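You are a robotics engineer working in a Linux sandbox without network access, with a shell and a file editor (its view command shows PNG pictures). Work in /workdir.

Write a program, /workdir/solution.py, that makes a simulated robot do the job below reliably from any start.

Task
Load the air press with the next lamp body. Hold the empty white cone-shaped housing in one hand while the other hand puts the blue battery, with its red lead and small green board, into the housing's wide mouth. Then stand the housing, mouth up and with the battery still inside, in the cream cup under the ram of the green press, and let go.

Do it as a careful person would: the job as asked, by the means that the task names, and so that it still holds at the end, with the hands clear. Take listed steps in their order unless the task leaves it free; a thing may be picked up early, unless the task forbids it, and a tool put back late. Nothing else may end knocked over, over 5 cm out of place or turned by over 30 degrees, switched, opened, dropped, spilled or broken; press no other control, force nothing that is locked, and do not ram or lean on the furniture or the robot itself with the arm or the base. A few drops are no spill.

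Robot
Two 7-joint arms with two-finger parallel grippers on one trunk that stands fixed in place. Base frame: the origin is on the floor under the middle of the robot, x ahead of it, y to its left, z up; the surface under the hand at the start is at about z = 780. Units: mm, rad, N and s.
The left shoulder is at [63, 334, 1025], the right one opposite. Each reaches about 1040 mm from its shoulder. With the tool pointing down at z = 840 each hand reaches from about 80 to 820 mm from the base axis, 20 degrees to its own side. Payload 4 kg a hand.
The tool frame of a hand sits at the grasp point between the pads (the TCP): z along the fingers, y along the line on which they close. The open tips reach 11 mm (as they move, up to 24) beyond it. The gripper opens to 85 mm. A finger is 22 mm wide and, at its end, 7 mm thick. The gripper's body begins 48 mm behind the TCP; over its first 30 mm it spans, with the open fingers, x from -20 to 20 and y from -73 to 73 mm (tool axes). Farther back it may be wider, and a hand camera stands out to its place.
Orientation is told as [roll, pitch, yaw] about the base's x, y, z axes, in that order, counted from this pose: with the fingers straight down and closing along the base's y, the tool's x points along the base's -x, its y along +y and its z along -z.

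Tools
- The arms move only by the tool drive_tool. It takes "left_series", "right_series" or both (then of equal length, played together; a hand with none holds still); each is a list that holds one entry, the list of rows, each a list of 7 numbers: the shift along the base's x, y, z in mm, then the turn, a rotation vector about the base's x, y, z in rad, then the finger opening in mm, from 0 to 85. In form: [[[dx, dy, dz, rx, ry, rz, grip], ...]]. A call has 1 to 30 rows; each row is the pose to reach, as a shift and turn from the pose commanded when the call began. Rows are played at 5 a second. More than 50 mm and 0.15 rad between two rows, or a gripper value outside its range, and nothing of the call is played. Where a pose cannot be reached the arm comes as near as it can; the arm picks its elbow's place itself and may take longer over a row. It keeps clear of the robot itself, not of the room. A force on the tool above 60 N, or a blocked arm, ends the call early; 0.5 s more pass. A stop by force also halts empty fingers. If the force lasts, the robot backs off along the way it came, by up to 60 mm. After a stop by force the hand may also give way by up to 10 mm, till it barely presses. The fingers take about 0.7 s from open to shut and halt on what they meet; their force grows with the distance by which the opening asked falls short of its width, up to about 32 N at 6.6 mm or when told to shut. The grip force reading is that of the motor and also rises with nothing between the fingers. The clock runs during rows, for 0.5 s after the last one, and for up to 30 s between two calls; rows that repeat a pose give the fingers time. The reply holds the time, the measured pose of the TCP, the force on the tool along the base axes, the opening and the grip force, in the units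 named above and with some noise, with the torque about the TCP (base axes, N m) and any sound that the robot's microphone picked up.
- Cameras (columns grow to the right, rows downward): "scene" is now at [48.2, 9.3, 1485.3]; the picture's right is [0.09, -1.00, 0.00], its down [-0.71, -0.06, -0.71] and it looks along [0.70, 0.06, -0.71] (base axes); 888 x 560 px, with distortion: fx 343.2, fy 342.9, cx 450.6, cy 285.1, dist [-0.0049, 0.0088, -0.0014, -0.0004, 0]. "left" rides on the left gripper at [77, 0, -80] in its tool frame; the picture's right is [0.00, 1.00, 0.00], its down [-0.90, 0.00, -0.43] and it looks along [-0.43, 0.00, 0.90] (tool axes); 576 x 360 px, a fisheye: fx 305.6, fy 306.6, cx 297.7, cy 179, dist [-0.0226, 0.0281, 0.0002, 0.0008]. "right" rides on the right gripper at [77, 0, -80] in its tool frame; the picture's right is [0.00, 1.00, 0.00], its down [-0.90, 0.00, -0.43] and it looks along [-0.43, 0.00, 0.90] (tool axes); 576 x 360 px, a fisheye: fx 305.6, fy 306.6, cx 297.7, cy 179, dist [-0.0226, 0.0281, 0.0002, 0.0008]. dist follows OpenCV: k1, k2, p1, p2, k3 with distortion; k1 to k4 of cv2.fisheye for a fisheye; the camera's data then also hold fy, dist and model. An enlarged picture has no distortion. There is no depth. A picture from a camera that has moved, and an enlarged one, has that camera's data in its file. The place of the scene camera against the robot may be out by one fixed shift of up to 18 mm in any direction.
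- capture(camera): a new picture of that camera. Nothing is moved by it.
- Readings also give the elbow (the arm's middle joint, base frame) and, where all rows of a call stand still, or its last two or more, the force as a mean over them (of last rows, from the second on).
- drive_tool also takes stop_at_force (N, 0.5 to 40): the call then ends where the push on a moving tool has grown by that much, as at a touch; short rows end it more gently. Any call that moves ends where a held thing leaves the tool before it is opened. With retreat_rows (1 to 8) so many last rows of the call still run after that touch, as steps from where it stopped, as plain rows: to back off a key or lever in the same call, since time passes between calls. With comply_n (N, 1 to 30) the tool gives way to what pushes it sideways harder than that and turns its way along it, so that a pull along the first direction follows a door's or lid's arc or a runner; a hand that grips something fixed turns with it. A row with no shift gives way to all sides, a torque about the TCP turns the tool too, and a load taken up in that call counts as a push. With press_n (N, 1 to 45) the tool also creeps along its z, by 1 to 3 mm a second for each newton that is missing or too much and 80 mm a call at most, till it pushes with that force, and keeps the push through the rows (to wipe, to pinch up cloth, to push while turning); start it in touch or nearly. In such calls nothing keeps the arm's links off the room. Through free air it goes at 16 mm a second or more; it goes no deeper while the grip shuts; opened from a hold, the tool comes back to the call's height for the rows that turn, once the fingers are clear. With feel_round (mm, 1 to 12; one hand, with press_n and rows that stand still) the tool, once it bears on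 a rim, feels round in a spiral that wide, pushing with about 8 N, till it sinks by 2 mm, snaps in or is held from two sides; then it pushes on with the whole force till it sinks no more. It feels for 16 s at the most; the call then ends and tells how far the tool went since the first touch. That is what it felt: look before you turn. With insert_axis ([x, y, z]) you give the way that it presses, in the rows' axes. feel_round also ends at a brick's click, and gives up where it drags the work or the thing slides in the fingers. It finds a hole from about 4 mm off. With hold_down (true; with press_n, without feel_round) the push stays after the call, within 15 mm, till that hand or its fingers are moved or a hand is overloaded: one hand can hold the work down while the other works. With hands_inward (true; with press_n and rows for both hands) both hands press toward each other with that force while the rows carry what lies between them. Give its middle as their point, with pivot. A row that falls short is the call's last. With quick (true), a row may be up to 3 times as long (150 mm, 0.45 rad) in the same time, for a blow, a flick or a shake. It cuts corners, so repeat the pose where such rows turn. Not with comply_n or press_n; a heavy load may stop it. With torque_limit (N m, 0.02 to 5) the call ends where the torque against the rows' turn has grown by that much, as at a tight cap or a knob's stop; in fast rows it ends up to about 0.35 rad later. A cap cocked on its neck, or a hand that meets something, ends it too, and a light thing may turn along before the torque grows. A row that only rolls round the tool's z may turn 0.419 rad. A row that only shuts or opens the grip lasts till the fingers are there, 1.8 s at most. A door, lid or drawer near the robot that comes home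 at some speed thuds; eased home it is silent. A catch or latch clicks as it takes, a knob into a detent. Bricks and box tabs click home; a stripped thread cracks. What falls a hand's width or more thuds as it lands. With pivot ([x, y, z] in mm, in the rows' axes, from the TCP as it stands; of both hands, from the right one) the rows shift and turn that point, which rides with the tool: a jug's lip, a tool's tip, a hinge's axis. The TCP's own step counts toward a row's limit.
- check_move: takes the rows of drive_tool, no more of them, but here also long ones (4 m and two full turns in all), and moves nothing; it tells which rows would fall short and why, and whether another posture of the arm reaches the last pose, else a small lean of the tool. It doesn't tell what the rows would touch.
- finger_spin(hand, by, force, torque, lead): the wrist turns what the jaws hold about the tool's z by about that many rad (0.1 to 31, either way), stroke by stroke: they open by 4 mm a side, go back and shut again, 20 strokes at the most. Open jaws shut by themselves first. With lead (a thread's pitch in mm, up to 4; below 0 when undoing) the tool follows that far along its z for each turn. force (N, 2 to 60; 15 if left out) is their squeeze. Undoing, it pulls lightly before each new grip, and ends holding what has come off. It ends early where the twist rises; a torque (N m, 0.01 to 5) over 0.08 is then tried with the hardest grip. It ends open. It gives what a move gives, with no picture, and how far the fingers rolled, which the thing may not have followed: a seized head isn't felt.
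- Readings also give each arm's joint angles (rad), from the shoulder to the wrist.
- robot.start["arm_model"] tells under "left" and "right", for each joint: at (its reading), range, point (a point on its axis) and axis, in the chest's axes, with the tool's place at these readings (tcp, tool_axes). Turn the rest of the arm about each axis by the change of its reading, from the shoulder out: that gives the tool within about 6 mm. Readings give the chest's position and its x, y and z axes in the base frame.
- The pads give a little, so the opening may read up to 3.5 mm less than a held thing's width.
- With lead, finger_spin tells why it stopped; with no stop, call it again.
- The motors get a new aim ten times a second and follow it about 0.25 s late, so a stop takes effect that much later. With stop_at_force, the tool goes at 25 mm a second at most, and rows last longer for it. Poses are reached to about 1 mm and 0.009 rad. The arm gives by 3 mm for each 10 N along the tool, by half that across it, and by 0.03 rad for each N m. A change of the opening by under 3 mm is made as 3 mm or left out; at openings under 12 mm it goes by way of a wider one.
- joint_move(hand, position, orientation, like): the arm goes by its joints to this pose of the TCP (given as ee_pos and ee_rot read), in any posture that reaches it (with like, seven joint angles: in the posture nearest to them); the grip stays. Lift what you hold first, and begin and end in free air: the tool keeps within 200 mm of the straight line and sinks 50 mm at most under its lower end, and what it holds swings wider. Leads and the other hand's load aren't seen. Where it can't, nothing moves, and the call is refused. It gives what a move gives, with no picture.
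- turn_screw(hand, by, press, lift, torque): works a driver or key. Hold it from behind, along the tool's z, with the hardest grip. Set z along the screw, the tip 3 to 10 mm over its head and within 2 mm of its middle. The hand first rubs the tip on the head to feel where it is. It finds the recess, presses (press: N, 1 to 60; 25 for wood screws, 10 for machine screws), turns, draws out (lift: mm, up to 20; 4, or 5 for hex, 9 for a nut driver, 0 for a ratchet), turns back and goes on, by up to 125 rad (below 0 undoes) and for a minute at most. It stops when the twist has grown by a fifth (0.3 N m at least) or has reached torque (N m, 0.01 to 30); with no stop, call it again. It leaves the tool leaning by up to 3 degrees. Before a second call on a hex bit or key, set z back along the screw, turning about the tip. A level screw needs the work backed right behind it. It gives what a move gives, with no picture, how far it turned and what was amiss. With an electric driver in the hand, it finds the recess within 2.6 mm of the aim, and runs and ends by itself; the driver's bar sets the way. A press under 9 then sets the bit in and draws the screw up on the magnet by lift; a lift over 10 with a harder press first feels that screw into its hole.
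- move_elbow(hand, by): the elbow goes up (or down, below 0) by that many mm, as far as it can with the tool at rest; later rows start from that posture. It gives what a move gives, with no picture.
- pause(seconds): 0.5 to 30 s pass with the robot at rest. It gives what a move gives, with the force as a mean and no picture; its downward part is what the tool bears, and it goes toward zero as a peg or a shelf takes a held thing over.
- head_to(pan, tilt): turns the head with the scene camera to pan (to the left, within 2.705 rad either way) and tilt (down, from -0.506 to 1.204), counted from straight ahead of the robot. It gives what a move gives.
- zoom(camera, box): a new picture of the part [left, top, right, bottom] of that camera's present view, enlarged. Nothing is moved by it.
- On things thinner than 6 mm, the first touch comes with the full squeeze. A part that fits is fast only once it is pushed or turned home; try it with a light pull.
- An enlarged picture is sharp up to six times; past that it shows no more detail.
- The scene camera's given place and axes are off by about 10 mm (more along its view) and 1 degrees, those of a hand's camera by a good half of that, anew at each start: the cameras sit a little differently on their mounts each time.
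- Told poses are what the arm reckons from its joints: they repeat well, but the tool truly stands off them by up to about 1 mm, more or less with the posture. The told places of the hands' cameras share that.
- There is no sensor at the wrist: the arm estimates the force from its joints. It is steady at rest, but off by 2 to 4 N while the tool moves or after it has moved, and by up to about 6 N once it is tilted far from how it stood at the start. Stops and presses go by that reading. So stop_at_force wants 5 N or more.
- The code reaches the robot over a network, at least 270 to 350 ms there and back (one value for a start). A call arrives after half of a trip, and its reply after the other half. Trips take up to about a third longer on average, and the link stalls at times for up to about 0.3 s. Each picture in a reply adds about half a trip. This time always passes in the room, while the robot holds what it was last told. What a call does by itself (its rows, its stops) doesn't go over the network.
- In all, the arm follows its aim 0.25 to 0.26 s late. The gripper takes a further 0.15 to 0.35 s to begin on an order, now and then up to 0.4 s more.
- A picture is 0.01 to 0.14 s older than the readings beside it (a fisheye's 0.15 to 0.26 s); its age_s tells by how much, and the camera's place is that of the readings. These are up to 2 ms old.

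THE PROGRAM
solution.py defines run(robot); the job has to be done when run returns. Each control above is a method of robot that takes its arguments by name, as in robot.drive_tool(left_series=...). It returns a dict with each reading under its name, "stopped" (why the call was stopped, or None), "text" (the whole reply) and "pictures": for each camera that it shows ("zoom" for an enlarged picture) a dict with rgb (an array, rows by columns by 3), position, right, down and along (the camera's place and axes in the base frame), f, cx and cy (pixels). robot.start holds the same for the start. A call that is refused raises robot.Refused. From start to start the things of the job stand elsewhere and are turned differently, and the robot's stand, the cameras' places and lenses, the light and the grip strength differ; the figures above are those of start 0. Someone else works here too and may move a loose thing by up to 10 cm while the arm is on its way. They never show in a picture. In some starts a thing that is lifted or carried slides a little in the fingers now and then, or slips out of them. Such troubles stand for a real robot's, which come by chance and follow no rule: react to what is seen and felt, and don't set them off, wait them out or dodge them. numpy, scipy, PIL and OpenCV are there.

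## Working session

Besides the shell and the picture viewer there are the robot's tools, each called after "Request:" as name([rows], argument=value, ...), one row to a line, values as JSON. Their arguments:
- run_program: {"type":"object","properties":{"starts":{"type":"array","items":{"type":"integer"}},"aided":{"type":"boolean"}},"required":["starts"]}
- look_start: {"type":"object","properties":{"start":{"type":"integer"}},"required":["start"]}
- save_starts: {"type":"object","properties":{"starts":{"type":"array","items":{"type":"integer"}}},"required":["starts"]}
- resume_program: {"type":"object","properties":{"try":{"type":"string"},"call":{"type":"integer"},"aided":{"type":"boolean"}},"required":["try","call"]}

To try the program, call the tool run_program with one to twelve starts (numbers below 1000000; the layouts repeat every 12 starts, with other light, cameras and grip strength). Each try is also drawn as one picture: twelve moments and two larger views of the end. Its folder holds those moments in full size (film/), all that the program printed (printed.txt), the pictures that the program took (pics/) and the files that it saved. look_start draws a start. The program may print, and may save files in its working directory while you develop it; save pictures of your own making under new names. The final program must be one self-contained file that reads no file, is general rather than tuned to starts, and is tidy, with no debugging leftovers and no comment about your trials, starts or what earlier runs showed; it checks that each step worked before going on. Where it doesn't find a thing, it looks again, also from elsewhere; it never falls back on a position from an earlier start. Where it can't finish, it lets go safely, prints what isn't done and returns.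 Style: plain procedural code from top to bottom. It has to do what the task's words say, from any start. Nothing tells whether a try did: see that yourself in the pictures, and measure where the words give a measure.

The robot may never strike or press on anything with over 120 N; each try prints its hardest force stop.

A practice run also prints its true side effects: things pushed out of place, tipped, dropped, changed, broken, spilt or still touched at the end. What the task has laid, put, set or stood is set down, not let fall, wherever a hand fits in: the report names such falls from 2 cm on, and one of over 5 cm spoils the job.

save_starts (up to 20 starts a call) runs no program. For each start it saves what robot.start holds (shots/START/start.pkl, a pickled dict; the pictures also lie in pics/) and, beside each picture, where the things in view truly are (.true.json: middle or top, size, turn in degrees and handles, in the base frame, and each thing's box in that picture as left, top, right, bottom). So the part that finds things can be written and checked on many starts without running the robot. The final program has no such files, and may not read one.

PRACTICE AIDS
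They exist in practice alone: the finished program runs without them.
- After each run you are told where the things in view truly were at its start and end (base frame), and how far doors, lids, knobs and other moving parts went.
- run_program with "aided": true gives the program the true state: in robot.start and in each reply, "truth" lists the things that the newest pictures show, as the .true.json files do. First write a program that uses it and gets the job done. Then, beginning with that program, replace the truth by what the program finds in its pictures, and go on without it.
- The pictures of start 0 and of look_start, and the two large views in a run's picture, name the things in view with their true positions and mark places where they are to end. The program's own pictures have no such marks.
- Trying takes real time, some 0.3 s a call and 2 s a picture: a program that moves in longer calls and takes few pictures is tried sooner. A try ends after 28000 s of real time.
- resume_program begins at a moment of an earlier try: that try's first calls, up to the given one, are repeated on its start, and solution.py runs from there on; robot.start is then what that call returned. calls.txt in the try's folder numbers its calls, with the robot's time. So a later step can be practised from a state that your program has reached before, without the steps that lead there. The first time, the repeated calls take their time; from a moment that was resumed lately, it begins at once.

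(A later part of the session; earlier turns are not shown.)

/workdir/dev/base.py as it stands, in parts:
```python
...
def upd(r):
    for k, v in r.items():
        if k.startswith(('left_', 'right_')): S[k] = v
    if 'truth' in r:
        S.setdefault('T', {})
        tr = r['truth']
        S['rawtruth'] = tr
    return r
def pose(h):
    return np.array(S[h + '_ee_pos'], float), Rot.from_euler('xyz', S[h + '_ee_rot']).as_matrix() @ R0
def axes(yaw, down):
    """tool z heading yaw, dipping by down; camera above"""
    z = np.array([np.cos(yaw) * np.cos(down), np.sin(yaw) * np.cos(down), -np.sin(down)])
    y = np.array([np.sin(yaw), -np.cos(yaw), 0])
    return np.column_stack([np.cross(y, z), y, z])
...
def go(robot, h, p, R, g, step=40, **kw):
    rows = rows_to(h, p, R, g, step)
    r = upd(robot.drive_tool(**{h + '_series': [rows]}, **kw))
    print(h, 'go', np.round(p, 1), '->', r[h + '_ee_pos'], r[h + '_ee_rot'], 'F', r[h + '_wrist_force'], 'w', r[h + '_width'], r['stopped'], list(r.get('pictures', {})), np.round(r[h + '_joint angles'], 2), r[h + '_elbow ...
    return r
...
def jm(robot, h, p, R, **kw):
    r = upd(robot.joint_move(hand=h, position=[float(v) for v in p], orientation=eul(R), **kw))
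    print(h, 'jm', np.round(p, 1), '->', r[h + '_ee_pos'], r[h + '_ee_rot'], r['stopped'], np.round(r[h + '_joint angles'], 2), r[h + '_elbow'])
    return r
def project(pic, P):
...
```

Request:
run_program(starts=[0], aided=true)

```text
start 0: the program crashed; ended at 36 s after 25 calls; force stops 0; side effects: none; picture: runs/004_start0/film.png
truly, at the start (base frame, mm): fitted housing middle [530.0, -50.0, 816.0], turned -90.0 degrees; battery middle [700.0, 150.0, 812.0], turned -90.0 degrees; press nest top [776.0, -296.0, 871.0], turned -78.0 degrees; press ram middle [776.0, -296.0, 1079.0], slid to 0.0 (shut 0.0, open 105.0); green press button middle [696.0, -191.0, 857.0], slid to -0.0 (shut 0.0, open 5.0); thin nylon block middle [705.0, -278.0, 840.0], turned -78.0 degrees
truly, at the end (base frame, mm): fitted housing middle [530.0, -50.0, 816.0], turned -90.0 degrees; battery middle [700.0, 150.0, 812.0], turned -90.0 degrees; press nest top [776.0, -296.0, 871.0], turned -78.0 degrees; driver board middle [700.0, 138.0, 834.0], turned to 0.0 degrees (shut 0.0, open 170.0); battery lead middle [702.0, 158.0, 848.0], turned to 0.3 degrees (shut 0.0, open 110.0); battery lead middle [702.0, 139.0, 852.0], turned to 0.0 degrees (shut 0.0, open 110.0); battery lead middle [706.0, 157.0, 852.0], turned to -0.0 degrees (shut 0.0, open 110.0); battery lead middle [706.0, 148.0, 853.0], turned to 0.2 degrees (shut 0.0, open 110.0); press ram middle [776.0, -296.0, 1079.0], slid to 0.0 (shut 0.0, open 105.0); thin nylon block middle [705.0, -278.0, 840.0], turned -78.0 degrees; green press button middle [696.0, -191.0, 857.0], slid to -0.0 (shut 0.0, open 5.0); air hose middle [833.0, -266.0, 913.0]; thick nylon block middle [833.0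, -266.0, 848.0], turned -78.0 degrees; red air valve lever middle [905.0, -530.0, 885.0], turned to 0.0 degrees (shut 0.0, open 90.0); LED plate middle [896.0, 482.0, 781.0], turned -38.0 degrees
truly, parts that move: press ram slides from 0 (shut) to 105 (open) mm: 0 at the start, 0 to 0 on the way, 0 at the end; green press button slides from 0 (shut) to 5 (open) mm: -0 at the start, -0 to -0 on the way, -0 at the end; driver board turns from 0 (shut) to 170 (open) degrees: 0 at the start, 0 to 0 on the way, 0 at the end; battery lead turns from 0 (shut) to 110 (open) degrees: 0.2 at the start, 0.2 to 0.2 on the way, 0.2 at the end; battery lead turns from 0 (shut) to 110 (open) degrees: 0.3 at the start, 0.3 to 0.3 on the way, 0.3 at the end; battery lead turns from 0 (shut) to 110 (open) degrees: -0 at the start, -0 to -0 on the way, -0 at the end; red air valve lever turns from 0 (shut) to 90 (open) degrees: 0 at the start, 0 to 0 on the way, 0 at the end; battery lead turns from 0 (shut) to 110 (open) degrees: 0 at the start, 0 to 0 on the way, 0 at the end
5, 'cy': 59.5, 'age_s': 0.04, 'rgb': (562, 888, 3)}
right go [ 501.  -124.6  966. ] -> [500.9, -124.8, 965.8] [0.0, 1.414, -1.944] F [0.2, -2.7, -0.6] w 85.2 None [] [-0.64  0.88 -0.56  2.21  1.52 -0.98 -0.11] [314.0, -527.1, 1296.0]
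right go [ 640 -325  950] -> [640.2, -324.4, 950.7] [-0.026, 1.419, -2.956] F [-0.8, -2.9, 1.3] w 85.2 None [] [-0.58  0.91 -0.5   2.37  0.37 -1.33  0.39] [334.0, -516.0, 1284.1]
zoom right 298 205 {'position': array([ 574.4, -340. , 1038.7]), 'right': array([ 0.2104, -0.9776, -0.0044]), 'down': array([-0.5495, -0.1145, -0.8276]), 'along': array([ 0.8086,  0.1765, -0.5613]), 'f': 1405.9, 'cx': 291.3, 'cy': 161.6, 'age_s': 0.232, 'rgb': (576, 576, 3)}
zoom scene 601 254 {'position': array([  48.2,    9.3, 1485.3]), 'right': array([ 0.0885, -0.9961,  0.    ]), 'down': array([-0.7052, -0.0627, -0.7063]), 'along': array([ 0.7035,  0.0625, -0.7079]), 'f': 875.3, 'cx': 62.5, 'cy': 359.8, 'age_s': 0.046, 'rgb': (562, 888, 3)}
right go [ 620 -330 1000] -> [620.1, -330.0, 999.5] [-2.576, 1.571, 0.777] F [-0.5, -1.8, 0.0] w 85.2 None [] [-0.63  0.92 -0.51  2.44  0.47 -1.52  0.42] [325.9, -530.1, 1282.0]
left go [690 150 900] -> [689.9, 149.7, 899.6] [0.0, 0.0, 0.0] F [0.2, -0.3, -0.8] w 85.2 None [] [ 0.26  0.97 -0.06  0.78  0.05  1.4   2.84] [396.0, 247.0, 1264.2]
zoom left 297 189 {'position': array([613.6, 150.5, 979.7]), 'right': array([-1.e-03,  1.e+00,  6.e-04]), 'down': array([9.026e-01, 7.000e-04, 4.305e-01]), 'along': array([ 4.305e-01,  9.000e-04, -9.026e-01]), 'f': 1203.8, 'cx': 295.1, 'cy': 249.6, 'age_s': 0.185, 'rgb': (576, 576, 3)}
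left go [650 150 830] -> [649.0, 149.9, 830.3] [0.0, 0.0, 0.0] F [1.5, 1.0, -0.5] w 85.2 None [] [ 0.26  0.92 -0.08  1.11  0.07  1.11  2.81] [385.2, 248.9, 1278.9]
Traceback (most recent call last):
  File "solution.py", line 86, in run
    zoom_at(robot, 'left', pic, B, 90)
    ~~~~~~~^^^^^^^^^^^^^^^^^^^^^^^^^^^
  File "solution.py", line 54, in zoom_at
    r = robot.zoom(camera=cam, box=[int(u - half), int(v - half), int(u + half), int(v + half)])
Refused: 412 is not a number from 0 to 360
```

```bash
cd /workdir; cat > dev/mont.py <<'EOF'
import sys
from PIL import Image, ImageDraw
def mont(files, out, cols=3, w=592, h=None):
    ims=[Image.open(f).convert('RGB') for f in files]
    ims=[i.resize((w,int(i.height*w/i.width))) if h is None or i.height*w/i.width<=h else i.resize((int(i.width*h/i.height),h)) for i in ims]
    rows=[ims[i:i+cols] for i in range(0,len(ims),cols)]
    W=Image.new('RGB',(w*cols,sum(max(i.height for i in r) for r in rows)))
    y=0;k=0
    for r in rows:
        for j,i in enumerate(r):
            W.paste(i,(j*w,y)); ImageDraw.Draw(W).text((j*w+3,y+3),'/'.join(files[k].split('/')[-3::2]),fill=(255,255,0)); k+=1
        y+=max(i.height for i in r)
    W.save(out)
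if __name__=='__main__':
    mont(sys.argv[4:],sys.argv[1],int(sys.argv[2]),int(sys.argv[3]))
EOF
grep -v '^zoom' runs/004_start0/printed.txt | head; ls runs/004_start0/pics/*.png; python3 dev/mont.py /tmp/a.png 3 592 $(ls runs/004_start0/pics/*.png | tail -n +4)
```

```text
left go [ 500  300 1100] -> [499.6, 300.7, 1100.6] [-0.002, 0.002, 0.0] F [0.6, 0.2, 1.2] w 85.2 None [] [ 0.02  0.31 -0.07  1.31  0.02  1.52  3.06] [188.1, 333.0, 1426.1]
right jm [ 470 -170  980] -> [470.4, -169.8, 979.9] [0.007, 1.068, -2.136] None [-0.74  0.44 -0.62  2.36  1.49 -0.72 -0.43] [187.0, -454.2, 1406.0]
right go [ 482.9 -171.2  826. ] -> [482.1, -171.5, 826.0] [-0.005, 1.428, -1.944] F [0.2, -3.7, 1.2] w 85.2 None [] [-0.68  1.26 -0.36  2.11  1.67 -1.06  0.16] [367.0, -585.3, 1157.1]
right go [511.9 -96.6 830. ] -> [512.2, -96.3, 830.4] [0.009, 1.421, -1.93] F [1.1, -2.5, 0.0] w 85.2 None [] [-0.52  1.27 -0.48  2.09  1.44 -0.98  0.22] [405.0, -533.9, 1152.0]
right go [ 501.  -124.6  966. ] -> [500.9, -124.8, 965.8] [0.0, 1.414, -1.944] F [0.2, -2.7, -0.6] w 85.2 None [] [-0.64  0.88 -0.56  2.21  1.52 -0.98 -0.11] [314.0, -527.1, 1296.0]
right go [ 640 -325  950] -> [640.2, -324.4, 950.7] [-0.026, 1.419, -2.956] F [-0.8, -2.9, 1.3] w 85.2 None [] [-0.58  0.91 -0.5   2.37  0.37 -1.33  0.39] [334.0, -516.0, 1284.1]
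right go [ 620 -330 1000] -> [620.1, -330.0, 999.5] [-2.576, 1.571, 0.777] F [-0.5, -1.8, 0.0] w 85.2 None [] [-0.63  0.92 -0.51  2.44  0.47 -1.52  0.42] [325.9, -530.1, 1282.0]
left go [690 150 900] -> [689.9, 149.7, 899.6] [0.0, 0.0, 0.0] F [0.2, -0.3, -0.8] w 85.2 None [] [ 0.26  0.97 -0.06  0.78  0.05  1.4   2.84] [396.0, 247.0, 1264.2]
left go [650 150 830] -> [649.0, 149.9, 830.3] [0.0, 0.0, 0.0] F [1.5, 1.0, -0.5] w 85.2 None [] [ 0.26  0.92 -0.08  1.11  0.07  1.11  2.81] [385.2, 248.9, 1278.9]
Traceback (most recent call last):
runs/004_start0/pics/000_left.png
runs/004_start0/pics/000_right.png
runs/004_start0/pics/000_scene.png
runs/004_start0/pics/004_right.png
runs/004_start0/pics/005_scene.png
runs/004_start0/pics/007_right.png
runs/004_start0/pics/008_zoom.png
runs/004_start0/pics/010_right.png
runs/004_start0/pics/011_scene.png
runs/004_start0/pics/012_zoom.png
runs/004_start0/pics/016_right.png
runs/004_start0/pics/017_zoom.png
runs/004_start0/pics/018_scene.png
runs/004_start0/pics/019_zoom.png
runs/004_start0/pics/021_right.png
runs/004_start0/pics/024_left.png
runs/004_start0/pics/025_zoom.png
runs/004_start0/pics/027_left.png
```

View /tmp/a.png

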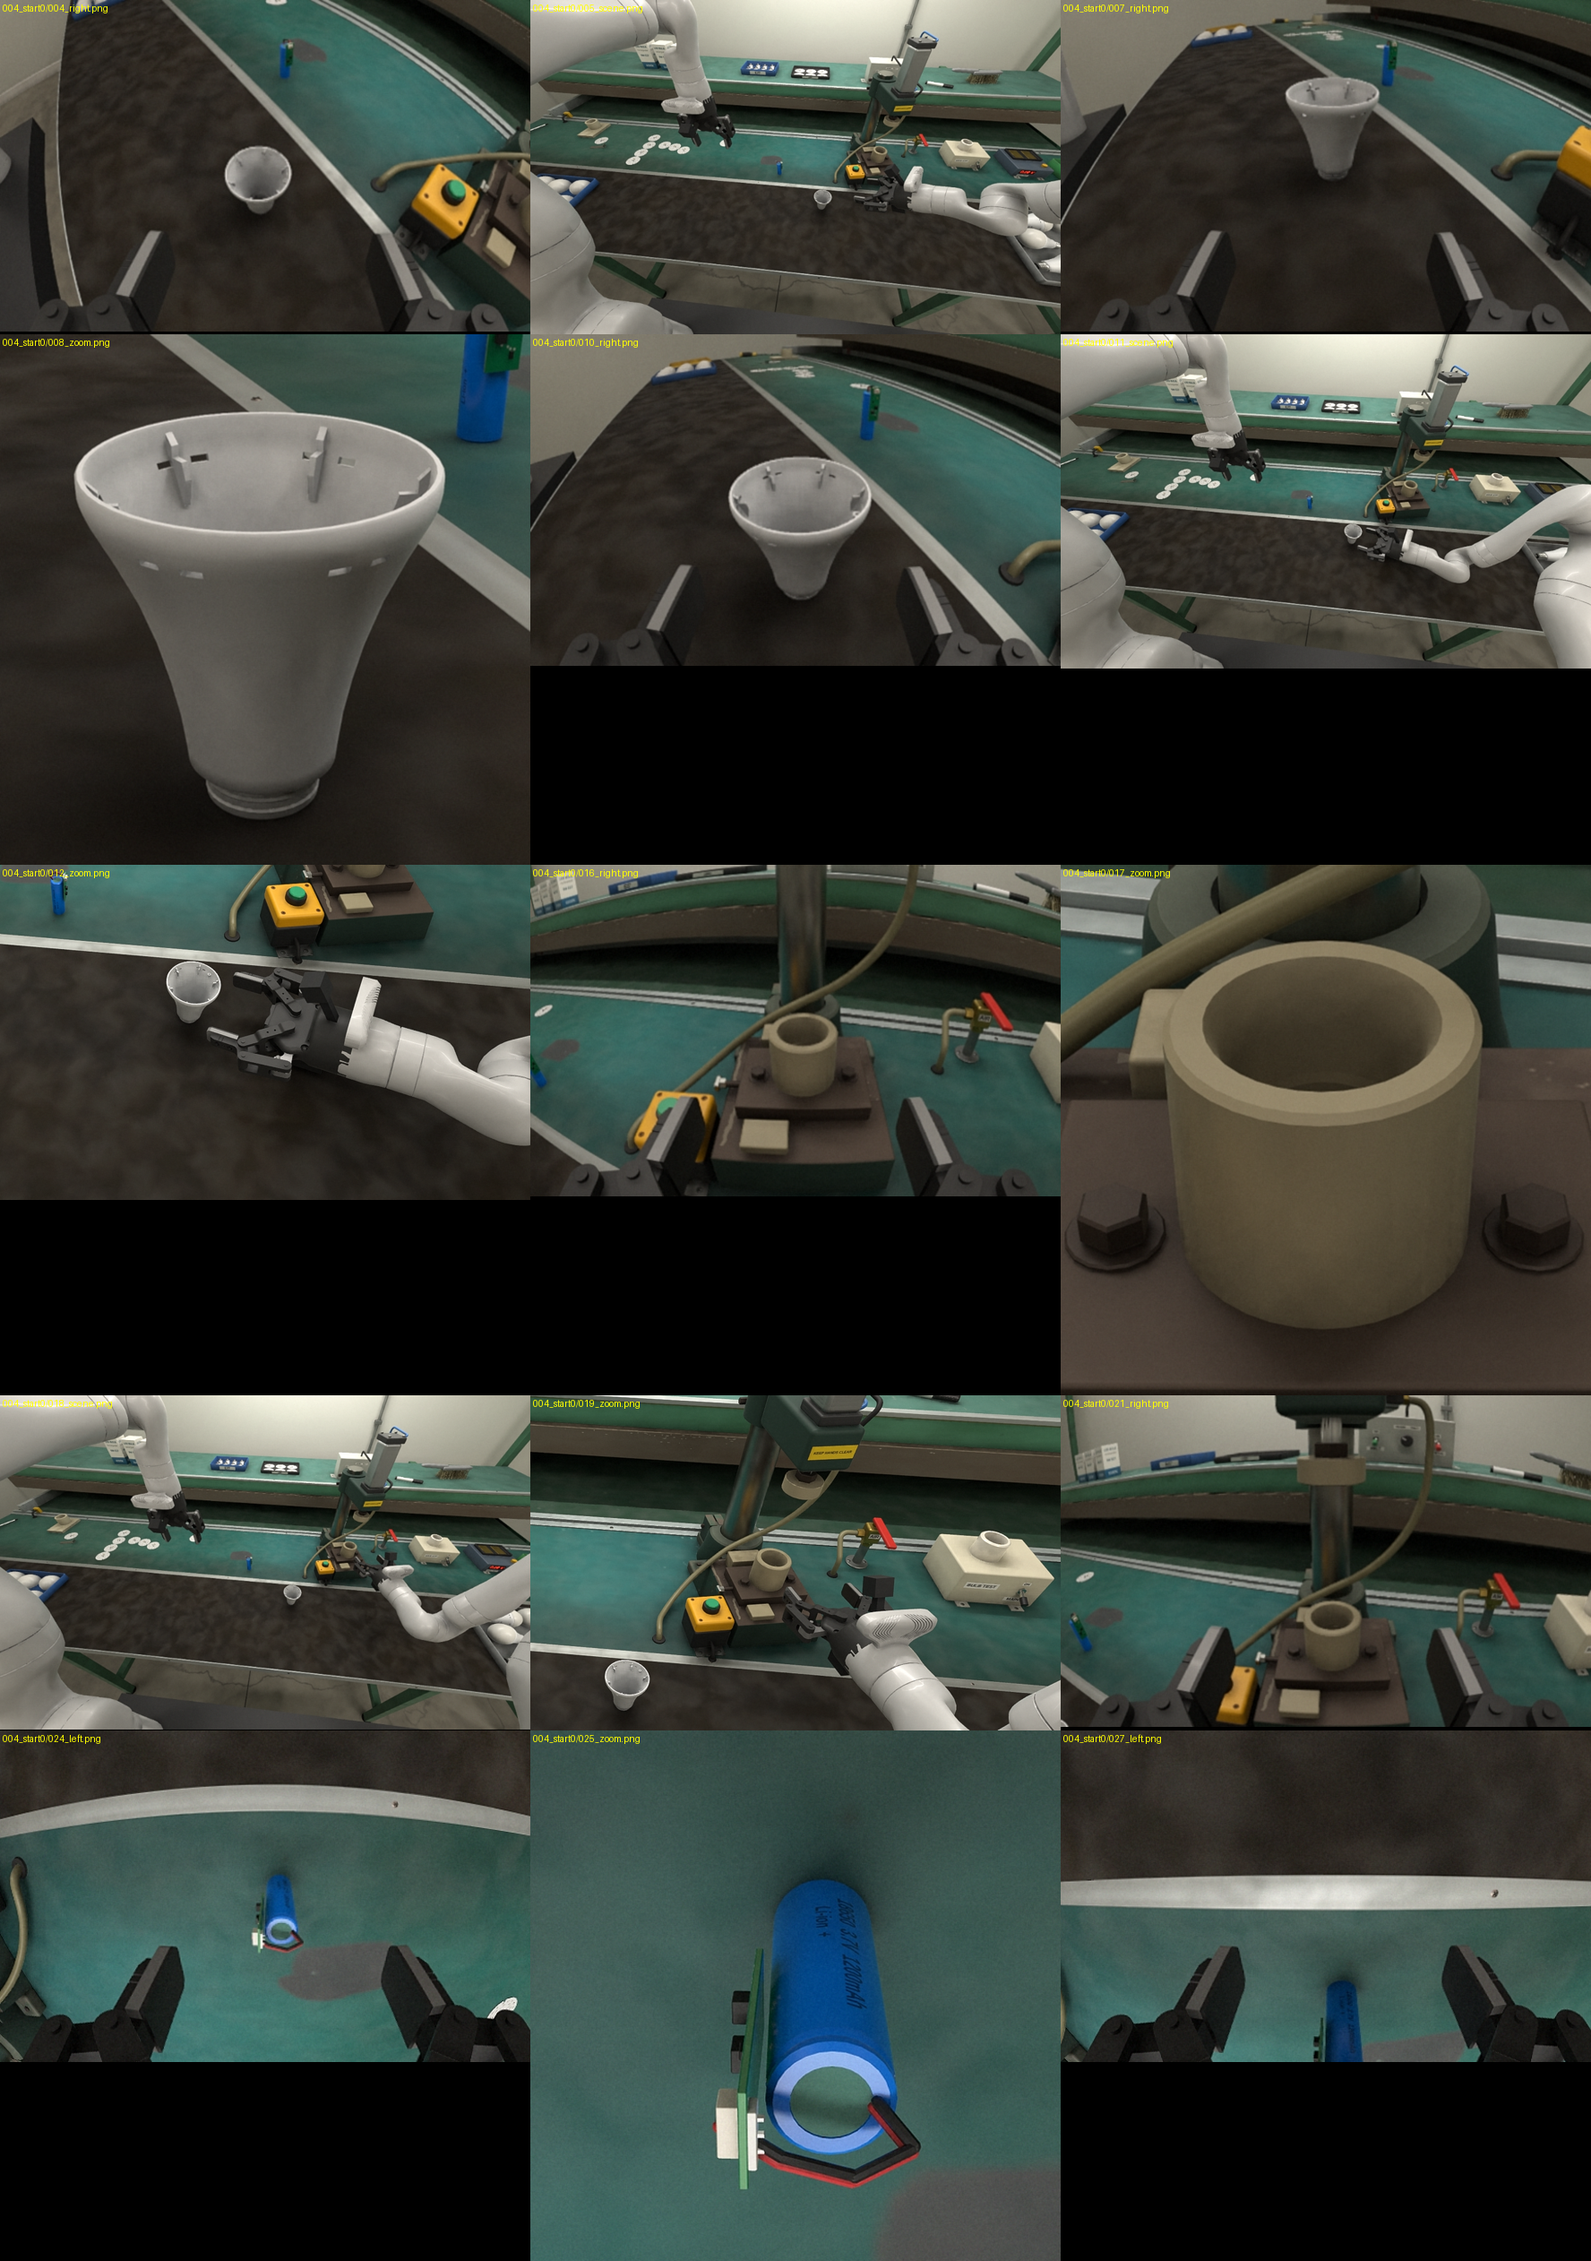

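```bash
cd /workdir; cat > dev/io_.py <<'EOF'
import json, numpy as np, cv2
def load(path):
    path = path.replace('.png','')
    d = json.load(open(path + '.json'))
    for k in ('position','right','down','along','dist'):
        if k in d: d[k] = np.array(d[k], float)
    d['rgb'] = cv2.imread(path + '.png')[..., ::-1].copy()
    return d
EOF
cat > /tmp/t.py <<'EOF'
import sys; sys.path.insert(0,'/workdir/dev')
from base import *; from io_ import load
from scipy.optimize import least_squares
np.set_printoptions(precision=2,suppress=True,linewidth=200)
def rays(p,uv):
    uv=np.atleast_2d(uv); d=p['along']+np.outer((uv[:,0]-p['cx'])/p['f'],p['right'])+np.outer((uv[:,1]-p['cy'])/p['f'],p['down'])
    return d/np.linalg.norm(d,axis=1)[:,None]
p=load('runs/004_start0/pics/008_zoom'); im=p['rgb']
g=im.min(2); m=(g>60).astype(np.uint8)
# left silhouette
L=[]
for v in range(90,530,2):
    xs=np.nonzero(m[v,60:290])[0]
    if len(xs): L.append((xs[0]+60-0.5,v))
L=np.array(L)
# rim ellipse extremes by eye
im2=cv2.resize(im,None,fx=2,fy=2,interpolation=cv2.INTER_CUBIC)
cv2.imwrite('/tmp/a.png',im2[...,::-1])
p=load('runs/004_start0/pics/017_zoom'); cv2.imwrite('/tmp/b.png',cv2.resize(np.clip(p['rgb'].astype(int)*1.6,0,255).astype(np.uint8),None,fx=2,fy=2,interpolation=cv2.INTER_CUBIC)[...,::-1])
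np.save('/tmp/L.npy',L)
EOF
python3 /tmp/t.py
```

```text
(no output)
```

View /tmp/a.png

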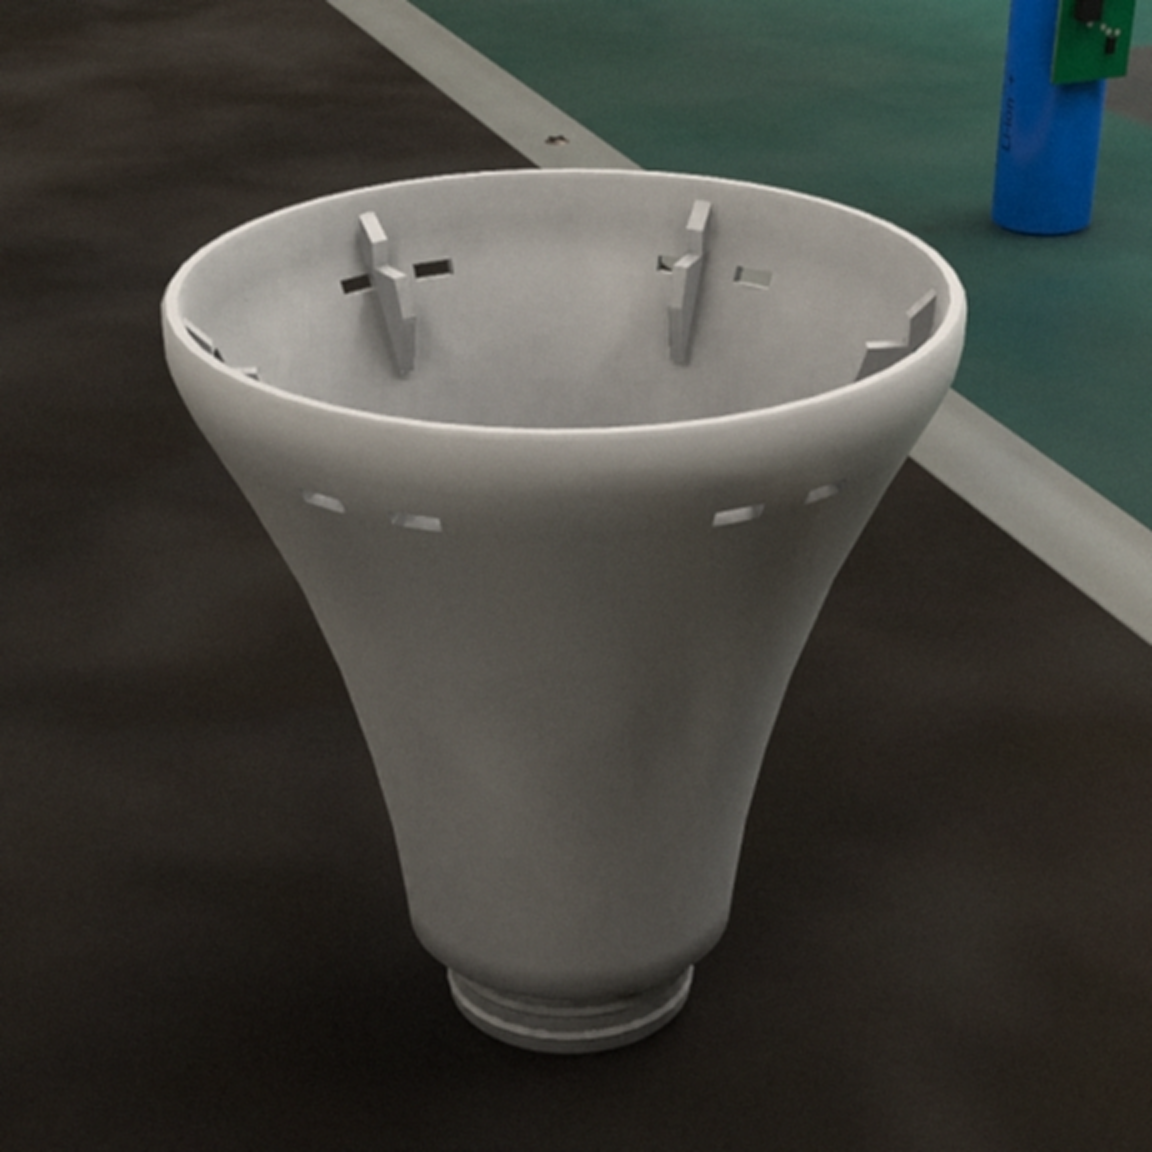

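View /tmp/b.png

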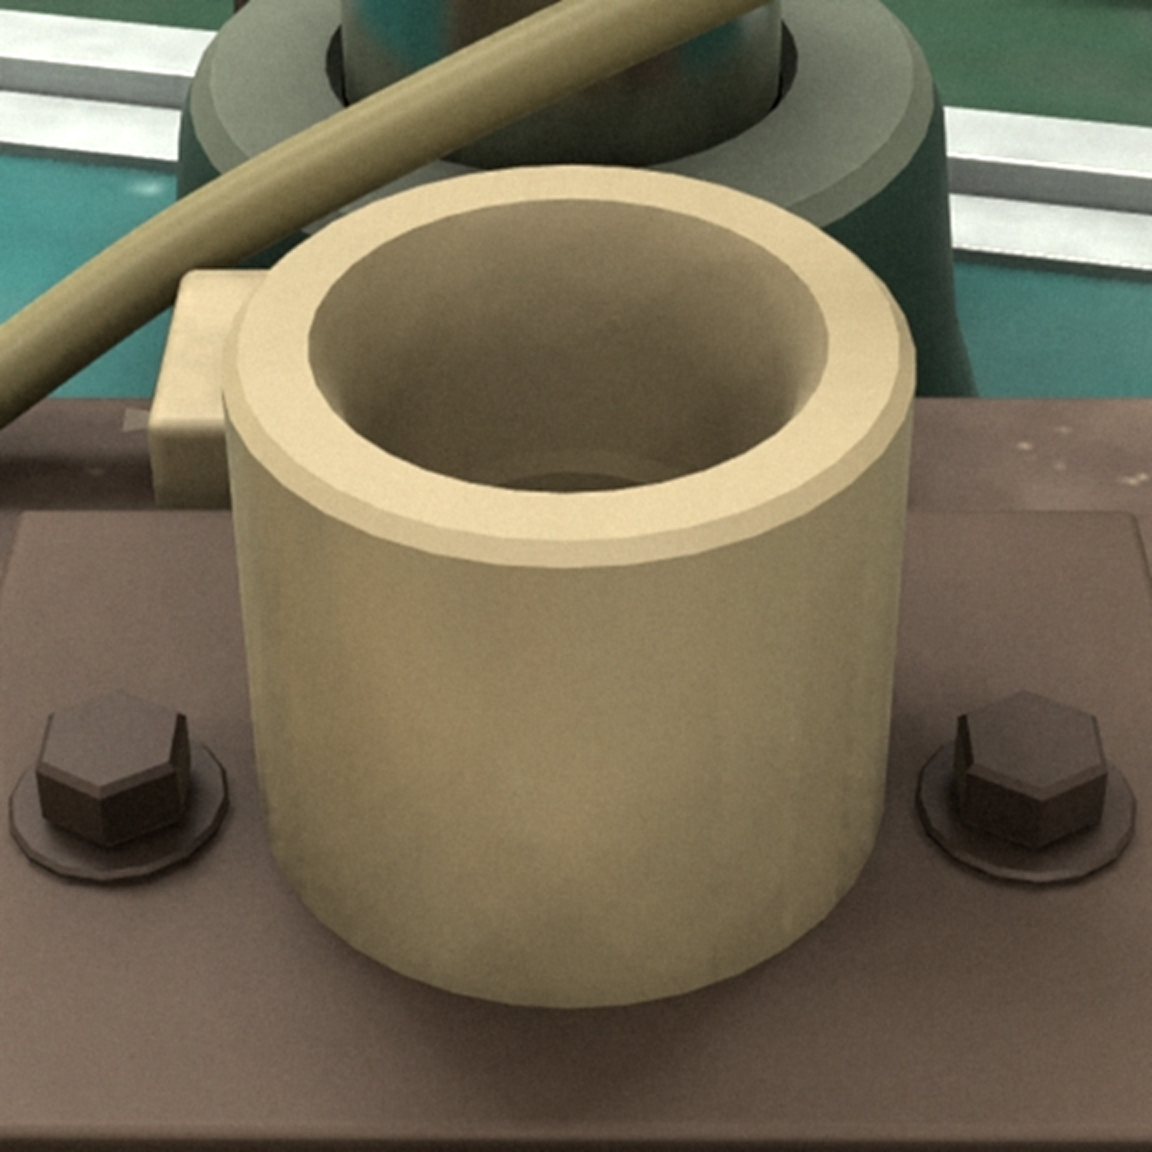

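```bash
cd /workdir; cat > /tmp/t.py <<'EOF'
import sys; sys.path.insert(0,'/workdir/dev')
from base import *; from io_ import load
from scipy.optimize import least_squares
np.set_printoptions(precision=2,suppress=True,linewidth=200)
def rays(p,uv):
    uv=np.atleast_2d(uv); d=p['along']+np.outer((uv[:,0]-p['cx'])/p['f'],p['right'])+np.outer((uv[:,1]-p['cy'])/p['f'],p['down'])
    return d/np.linalg.norm(d,axis=1)[:,None]
def onz(p,uv,z):
    d=rays(p,uv); return p['position']+d*((z-p['position'][2])/d[:,2])[:,None]
def circ(P):
    s=least_squares(lambda x:np.linalg.norm(P[:,:2]-x[:2],axis=1)-x[2],[*P[:,:2].mean(0),20]); return s.x,np.abs(s.fun).max()
p=load('runs/004_start0/pics/008_zoom')
uv=(np.array([[168,303],[570,168],[961,300],[570,434],[300,206],[800,191],[300,394],[800,405]])-0.5)/2
for z in (850,852,854): print(z,circ(onz(p,uv,z)))
c=circ(onz(p,uv,852))[0][:2]
uv=(np.array([[450,990],[570,1054],[690,995],[500,1040],[640,1042]])-0.5)/2
for z in (780,782): print(z,circ(onz(p,uv,z)))
L=np.load('/tmp/L.npy'); d=rays(p,L)
# max radius at each z so that no silhouette ray cuts it
for z in range(780,854,3):
    P=onz(p,L,z); print(z-780,np.linalg.norm(P[:,:2]-c,axis=1).min().round(1),end=' | ')
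print()
p=load('runs/004_start0/pics/017_zoom')
inner=(np.array([[308,342],[570,198],[830,340],[570,492],[400,230],[740,230],[400,456],[740,455]])-0.5)/2
outer=(np.array([[238,345],[570,165],[899,345],[570,540],[400,513],[740,511]])-0.5)/2
bot=(np.array([[570,1007],[400,967],[740,967],[300,895],[843,895]])-0.5)/2
for z in (890,895,900,905,910): print(z,circ(onz(p,inner,z)),circ(onz(p,outer,z)))
for z in (845,850,855,860): print(z,circ(onz(p,bot,z)))
p=load('runs/003_start0/pics/007_zoom')
inner=np.array([[409,235],[445,215],[480,240],[445,259]])
for z in (895,900,905,910): print(z,circ(onz(p,inner,z)))
p=load('runs/003_start0/pics/005_zoom')
inner=np.array([[332,200],[415,131],[514,210],[430,276]])
for z in (852,): print(z,circ(onz(p,inner,z)))
EOF
python3 /tmp/t.py
```

```text
850 (array([525.71, -57.99,  32.37]), np.float64(0.5465445245743723))
852 (array([523.6 , -63.57,  31.36]), np.float64(0.5294650080663423))
854 (array([521.49, -69.14,  30.35]), np.float64(0.5123854918086543))
780 (array([525.12, -58.88,  11.95]), np.float64(0.11294210759704804))
782 (array([524.12, -61.53,  11.77]), np.float64(0.11125640468979192))
0 5.7 | 3 9.1 | 6 10.5 | 9 11.4 | 12 13.7 | 15 15.5 | 18 15.9 | 21 16.3 | 24 16.7 | 27 17.3 | 30 18.0 | 33 18.7 | 36 19.4 | 39 20.2 | 42 21.2 | 45 22.2 | 48 23.3 | 51 24.5 | 54 25.8 | 57 27.2 | 60 28.7 | 63 30.2 | 66 31.6 | 69 32.4 | 72 32.0 | 
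890 (array([ 786.91, -292.27,   24.43]), np.float64(0.37087666037620437)) (array([ 786.66, -292.28,   30.81]), np.float64(0.1305429088360448))
895 (array([ 779.76, -293.87,   23.61]), np.float64(0.3584060259343751)) (array([ 779.53, -293.89,   29.77]), np.float64(0.12615343648695543))
900 (array([ 772.62, -295.48,   22.79]), np.float64(0.345935391466746)) (array([ 772.39, -295.49,   28.74]), np.float64(0.12176396414608348))
905 (array([ 765.47, -297.08,   21.97]), np.float64(0.3334647569674729)) (array([ 765.25, -297.09,   27.7 ]), np.float64(0.1173744918040569))
910 (array([ 758.33, -298.69,   21.14]), np.float64(0.32099412248635417)) (array([ 758.11, -298.7 ,   26.66]), np.float64(0.11298501946978945))
845 (array([ 776.17, -294.64,   30.86]), np.float64(0.31374962858913236))
850 (array([ 770.96, -295.81,   30.06]), np.float64(0.30565077411640473))
855 (array([ 765.75, -296.98,   29.27]), np.float64(0.29755191941394443))
860 (array([ 760.54, -298.15,   28.47]), np.float64(0.2894530650379643))
895 (array([ 796.64, -291.56,   23.71]), np.float64(0.41195544388627425))
900 (array([ 790.3 , -289.01,   23.51]), np.float64(0.40846607041817506))
905 (array([ 783.96, -286.46,   23.31]), np.float64(0.4049766968396078))
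910 (array([ 777.62, -283.91,   23.11]), np.float64(0.40148732332167114))
852 (array([541.7 , -37.47,  33.67]), np.float64(0.006529542184040338))
```

```bash
cd /workdir; cat > dev/e2.py <<'EOF'
def tr(r, *names):
    T = {t['name']: t for t in r['truth']}
    for n in names:
        t = T.get(n)
        print('   T', n, t and (t.get('centre', t.get('top')), t.get('yaw'), t.get('tilt'), t.get('foot_top_z')))
    return T
def grip(robot, h, g):
    r = upd(robot.drive_tool(**{h + '_series': [[[0, 0, 0, 0, 0, 0, g]] * 2]}))
    print(h, 'grip', g, r[h + '_width'], r[h + '_grasp_force'], r[h + '_wrist_force'], r['stopped'])
    return r
def zoom_c(robot, cam, pic, P, half):
    u, v = project(pic, P)[0]
    hh, ww = pic['rgb'].shape[:2]
    u = np.clip(u, half, ww - half); v = np.clip(v, half, hh - half)
    return robot.zoom(camera=cam, box=[int(u - half), int(v - half), int(u + half), int(v + half)])
def down(yaw, lean=0.0):
    """tool x (camera side) toward yaw; body leans toward the camera side"""
    x = np.array([np.cos(yaw), np.sin(yaw), 0]); z = np.array([0, 0, -1.0])
    x, z = x * np.cos(lean) + z * np.sin(lean), z * np.cos(lean) - x * np.sin(lean)
    return np.column_stack([x, np.cross(z, x), z])
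def run(robot):
    upd(robot.start)
    HB = ('fitted housing', 'battery', 'driver board')
    go(robot, 'left', [450, 300, 1100], None, 85)
    jm(robot, 'right', [450, -200, 1000], axes(1.1, 0.5), like=[-0.25,1.1,-0.3,2.1,0.9,-1.2,0.4])
    r = robot.capture(camera='scene'); sc = r['pictures']['scene']
    T = tr(r, *HB)
    H = np.array(T['fitted housing']['centre']); B = np.array(T['battery']['centre']); N = np.array(T['press nest']['top'])
    yaw = 1.2; dip = 0.17; GH = 63
    a = np.array([np.cos(yaw), np.sin(yaw), 0]); R = axes(yaw, dip)
    G = np.array([H[0], H[1], 780 + GH])
    go(robot, 'right', G - 80 * a + [0, 0, 60], R, 85)
    r = go(robot, 'right', G - 60 * a, R, 85); T = tr(r, *HB)
    r = robot.capture(camera='right'); T = tr(r, *HB)
    H = np.array(T['fitted housing']['centre']); G = np.array([H[0], H[1], 780 + GH])
    go(robot, 'right', G, R, 85, step=15)
    go(robot, 'right', G, R, 85, step=15)
    r = grip(robot, 'right', 72)
    r = grip(robot, 'right', 58); tr(r, *HB)
    r = go(robot, 'right', G + [0, 0, 30], R, 58, step=10); tr(r, *HB)
    r = robot.capture(camera='right'); tr(r, *HB)
    M = np.array([450, 0, 780 + GH + 30]); yaw = 1.45; R = axes(yaw, dip)
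    r = go(robot, 'right', M, R, 58, step=25); tr(r, *HB)
    RL = down(np.pi / 2, 0.25)
    jm(robot, 'left', [B[0] - 30, B[1] + 30, 980], RL, like=[0.26, 0.92, -0.08, 1.11, 0.07, 1.11, -1.9])
    r = robot.capture(camera='left'); T = tr(r, *HB)
    B = np.array(T['battery']['centre'])
    top = np.array([B[0], B[1], 845.0])
    GB = top - RL[:, 2] * 5
    go(robot, 'left', GB - RL[:, 2] * 50, RL, 50)
    r = robot.capture(camera='left'); T = tr(r, *HB)
    B = np.array(T['battery']['centre']); top = np.array([B[0], B[1], 845.0]); GB = top + [0, 2, 5]
    go(robot, 'left', GB, RL, 40, step=15)
    go(robot, 'left', GB, RL, 40, step=15)
    r = grip(robot, 'left', 26)
    r = grip(robot, 'left', 0); tr(r, *HB)
    r = robot.capture(camera='left'); pl = r['pictures']['left']
    zoom_c(robot, 'scene', sc, GB, 40)
    r = go(robot, 'left', GB + [0, 0, 50], RL, 0, step=15); tr(r, *HB)
    r = go(robot, 'left', [M[0] + 30, M[1] + 80, 810 + 72 + 70 + 15], RL, 0, step=30); tr(r, *HB)
    r = go(robot, 'left', [M[0], M[1], 810 + 72 + 70 + 15], RL, 0, step=30); tr(r, *HB)
    r = robot.capture(camera='left'); T = tr(r, *HB)
    r = robot.capture(camera='right'); T = tr(r, *HB)
    zoom_c(robot, 'scene', sc, M + [0, 0, 50], 70)
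    H = np.array(T['fitted housing']['centre']); B = np.array(T['battery']['centre'])
    p, _ = pose('left')
    p = p + [H[0] - B[0], H[1] - B[1], 0]
    go(robot, 'left', p, RL, 0)
    p = p + [0, 0, (H[2] - 36) - (B[2] - 32.5) + 3]
    r = go(robot, 'left', p, RL, 0, step=8, stop_at_force=6); tr(r, *HB)
    zoom_c(robot, 'scene', sc, M + [0, 0, 50], 70)
    r = robot.capture(camera='right'); T = tr(r, *HB)
    r = grip(robot, 'left', 24); tr(r, *HB)
    p, _ = pose('left')
    r = go(robot, 'left', p + [0, 0, 60], RL, 24, step=12); tr(r, *HB)
    r = go(robot, 'left', [450, 250, 1050], RL, 24); tr(r, *HB)
    r = robot.capture(camera='right'); T = tr(r, *HB)
    r = go(robot, 'right', [500, -80, 918 + GH], axes(1.2, dip), 58, step=25); tr(r, *HB)
    yaw = 0.35; R = axes(yaw, dip); a = np.array([np.cos(yaw), np.sin(yaw), 0])
    P = np.array([N[0], N[1], 918 + GH])
    r = go(robot, 'right', P - 100 * a, R, 58, step=25); tr(r, *HB)
    r = robot.capture(camera='right'); T = tr(r, *HB)
    H = np.array(T['fitted housing']['centre']); p, _ = pose('right')
    p = p + [N[0] - H[0], N[1] - H[1], 0]
    r = go(robot, 'right', p, R, 58, step=20); tr(r, *HB)
    zoom_c(robot, 'scene', sc, N + [0, 0, 100], 70)
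    r = go(robot, 'right', p + [0, 0, -70], R, 58, step=5, stop_at_force=6); tr(r, *HB)
    zoom_c(robot, 'scene', sc, N + [0, 0, 50], 50)
    r = grip(robot, 'right', 85); tr(r, *HB)
    p, _ = pose('right')
    r = go(robot, 'right', p - 100 * a + [0, 0, 20], R, 85, step=20); tr(r, *HB)
    r = robot.capture(camera='right'); T = tr(r, *HB)
    zoom_c(robot, 'scene', sc, N + [0, 0, 50], 50)
EOF
cat dev/base.py dev/e2.py > solution.py
```

```text
(no output)
```

Request:
run_program(starts=[0], aided=true)

```text
start 0: the program ran to its end; ended at 89 s after 48 calls; force stops 0; side effects: none; picture: runs/005_start0/film.png
truly, at the start (base frame, mm): fitted housing middle [530.0, -50.0, 816.0], turned -90.0 degrees; battery middle [700.0, 150.0, 812.0], turned -90.0 degrees; press nest top [776.0, -296.0, 871.0], turned -78.0 degrees; press ram middle [776.0, -296.0, 1079.0], slid to 0.0 (shut 0.0, open 105.0); green press button middle [696.0, -191.0, 857.0], slid to -0.0 (shut 0.0, open 5.0); thin nylon block middle [705.0, -278.0, 840.0], turned -78.0 degrees
truly, at the end (base frame, mm): fitted housing middle [776.0, -296.0, 907.0], turned -143.0 degrees; battery middle [771.0, -297.0, 909.0], turned -155.0 degrees; press nest top [776.0, -296.0, 871.0], turned -78.0 degrees; battery lead middle [756.0, -305.0, 946.0], turned to 0.1 degrees (shut 0.0, open 110.0); driver board middle [757.0, -303.0, 928.0], turned to 0.3 degrees (shut 0.0, open 170.0); battery lead middle [765.0, -304.0, 949.0], turned to 0.7 degrees (shut 0.0, open 110.0); battery lead middle [774.0, -301.0, 949.0], turned to -0.5 degrees (shut 0.0, open 110.0); battery lead middle [774.0, -297.0, 945.0], turned to 0.8 degrees (shut 0.0, open 110.0); thin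 nylon block middle [705.0, -278.0, 840.0], turned -78.0 degrees; press ram middle [776.0, -296.0, 1079.0], slid to 0.0 (shut 0.0, open 105.0); green press button middle [696.0, -191.0, 857.0], slid to -0.0 (shut 0.0, open 5.0); air hose middle [833.0, -266.0, 913.0]; thick nylon block middle [833.0, -266.0, 848.0], turned -78.0 degrees; red air valve lever middle [905.0, -530.0, 885.0], turned to 0.0 degrees (shut 0.0, open 90.0)
truly, parts that move: press ram slides from 0 (shut) to 105 (open) mm: 0 at the start, 0 to 0 on the way, 0 at the end; green press button slides from 0 (shut) to 5 (open) mm: -0 at the start, -0 to -0 on the way, -0 at the end; driver board turns from 0 (shut) to 170 (open) degrees: 0 at the start, -0.3 to 0.3 on the way, 0.3 at the end; battery lead turns from 0 (shut) to 110 (open) degrees: -0 at the start, -0 to -0 on the way, -0 at the end; battery lead turns from 0 (shut) to 110 (open) degrees: -0 at the start, -0 to -0 on the way, -0 at the end; battery lead turns from 0 (shut) to 110 (open) degrees: 0.2 at the start, 0.2 to 0.3 on the way, 0.3 at the end; battery lead turns from 0 (shut) to 110 (open) degrees: 0.3 at the start, 0.3 to 0.3 on the way, 0.3 at the end; battery lead turns from 0 (shut) to 110 (open) degrees: 0 at the start, 0 to 0 on the way, 0 at the end
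1.0, -79.0, 954.0], -90.0, 1, [917.0, 991.0])
   T battery ([501.0, -84.0, 957.0], -102.0, 8, [923.0, 991.0])
   T driver board ([498.0, -98.0, 976.0], None, None, None)
right go [ 682.1 -330.3  981. ] -> [682.1, -329.5, 980.7] [-0.014, 1.401, -2.806] F [-1.3, -1.4, -0.2] w 62.8 None [] [-0.02  0.75  0.39  2.19  0.7  -1.39 -0.36] [349.9, -342.2, 1330.0]
   T fitted housing ([684.0, -329.0, 954.0], -139.0, 1, [917.0, 991.0])
   T battery ([680.0, -332.0, 957.0], -150.0, 9, [923.0, 991.0])
   T driver board ([667.0, -340.0, 976.0], None, None, None)
   T fitted housing ([684.0, -329.0, 954.0], -139.0, 1, [918.0, 991.0])
   T battery ([680.0, -332.0, 957.0], -150.0, 9, [923.0, 991.0])
   T driver board ([667.0, -340.0, 976.0], None, None, None)
right go [ 774.1 -296.5  980.7] -> [774.4, -296.1, 980.8] [-0.014, 1.401, -2.806] F [-1.2, -2.9, 0.2] w 62.8 None [] [ 0.07  0.82  0.35  1.92  0.6  -1.16 -0.46] [369.1, -314.1, 1310.0]
   T fitted housing ([776.0, -296.0, 954.0], -139.0, 1, [917.0, 991.0])
   T battery ([772.0, -299.0, 957.0], -150.0, 9, [923.0, 991.0])
   T driver board ([759.0, -306.0, 976.0], None, None, None)
right go [ 774.1 -296.5  910.7] -> [774.6, -296.5, 933.9] [-0.016, 1.401, -2.808] F [-0.4, -1.7, 0.4] w 62.4 stopped in row 13 (right hand): the force on the tool changed by as much as was asked; the commanded pose now lies on the row's line, as far along as the tool got [] [ 0.07  0.93  0.34  1.91  0.55 -1.25 -0.41] [398.0, -313.0, 1274.0]
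   T fitted housing ([776.0, -297.0, 908.0], -142.0, 0, [872.0, 944.0])
   T battery ([772.0, -299.0, 911.0], -152.0, 9, [878.0, 945.0])
   T driver board ([758.0, -306.0, 930.0], None, None, None)
right grip 85 85.2 0.0 [-0.4, -2.0, 0.8] None
   T fitted housing ([776.0, -296.0, 907.0], -143.0, 0, [871.0, 943.0])
   T battery ([771.0, -297.0, 909.0], -155.0, 9, [875.0, 943.0])
   T driver board ([757.0, -303.0, 928.0], None, None, None)
right go [ 680.7 -330.9  954.3] -> [680.6, -331.6, 955.1] [-0.012, 1.403, -2.805] F [0.0, -2.0, 0.7] w 85.2 None [] [-0.02  0.83  0.4   2.2   0.67 -1.46 -0.33] [372.1, -343.1, 1307.0]
   T fitted housing ([776.0, -296.0, 907.0], -143.0, 0, [871.0, 943.0])
   T battery ([771.0, -297.0, 909.0], -155.0, 9, [875.0, 943.0])
   T driver board ([757.0, -303.0, 928.0], None, None, None)
   T fitted housing ([776.0, -296.0, 907.0], -143.0, 0, [871.0, 943.0])
   T battery ([771.0, -297.0, 909.0], -155.0, 9, [875.0, 943.0])
   T driver board ([757.0, -303.0, 928.0], None, None, None)
```

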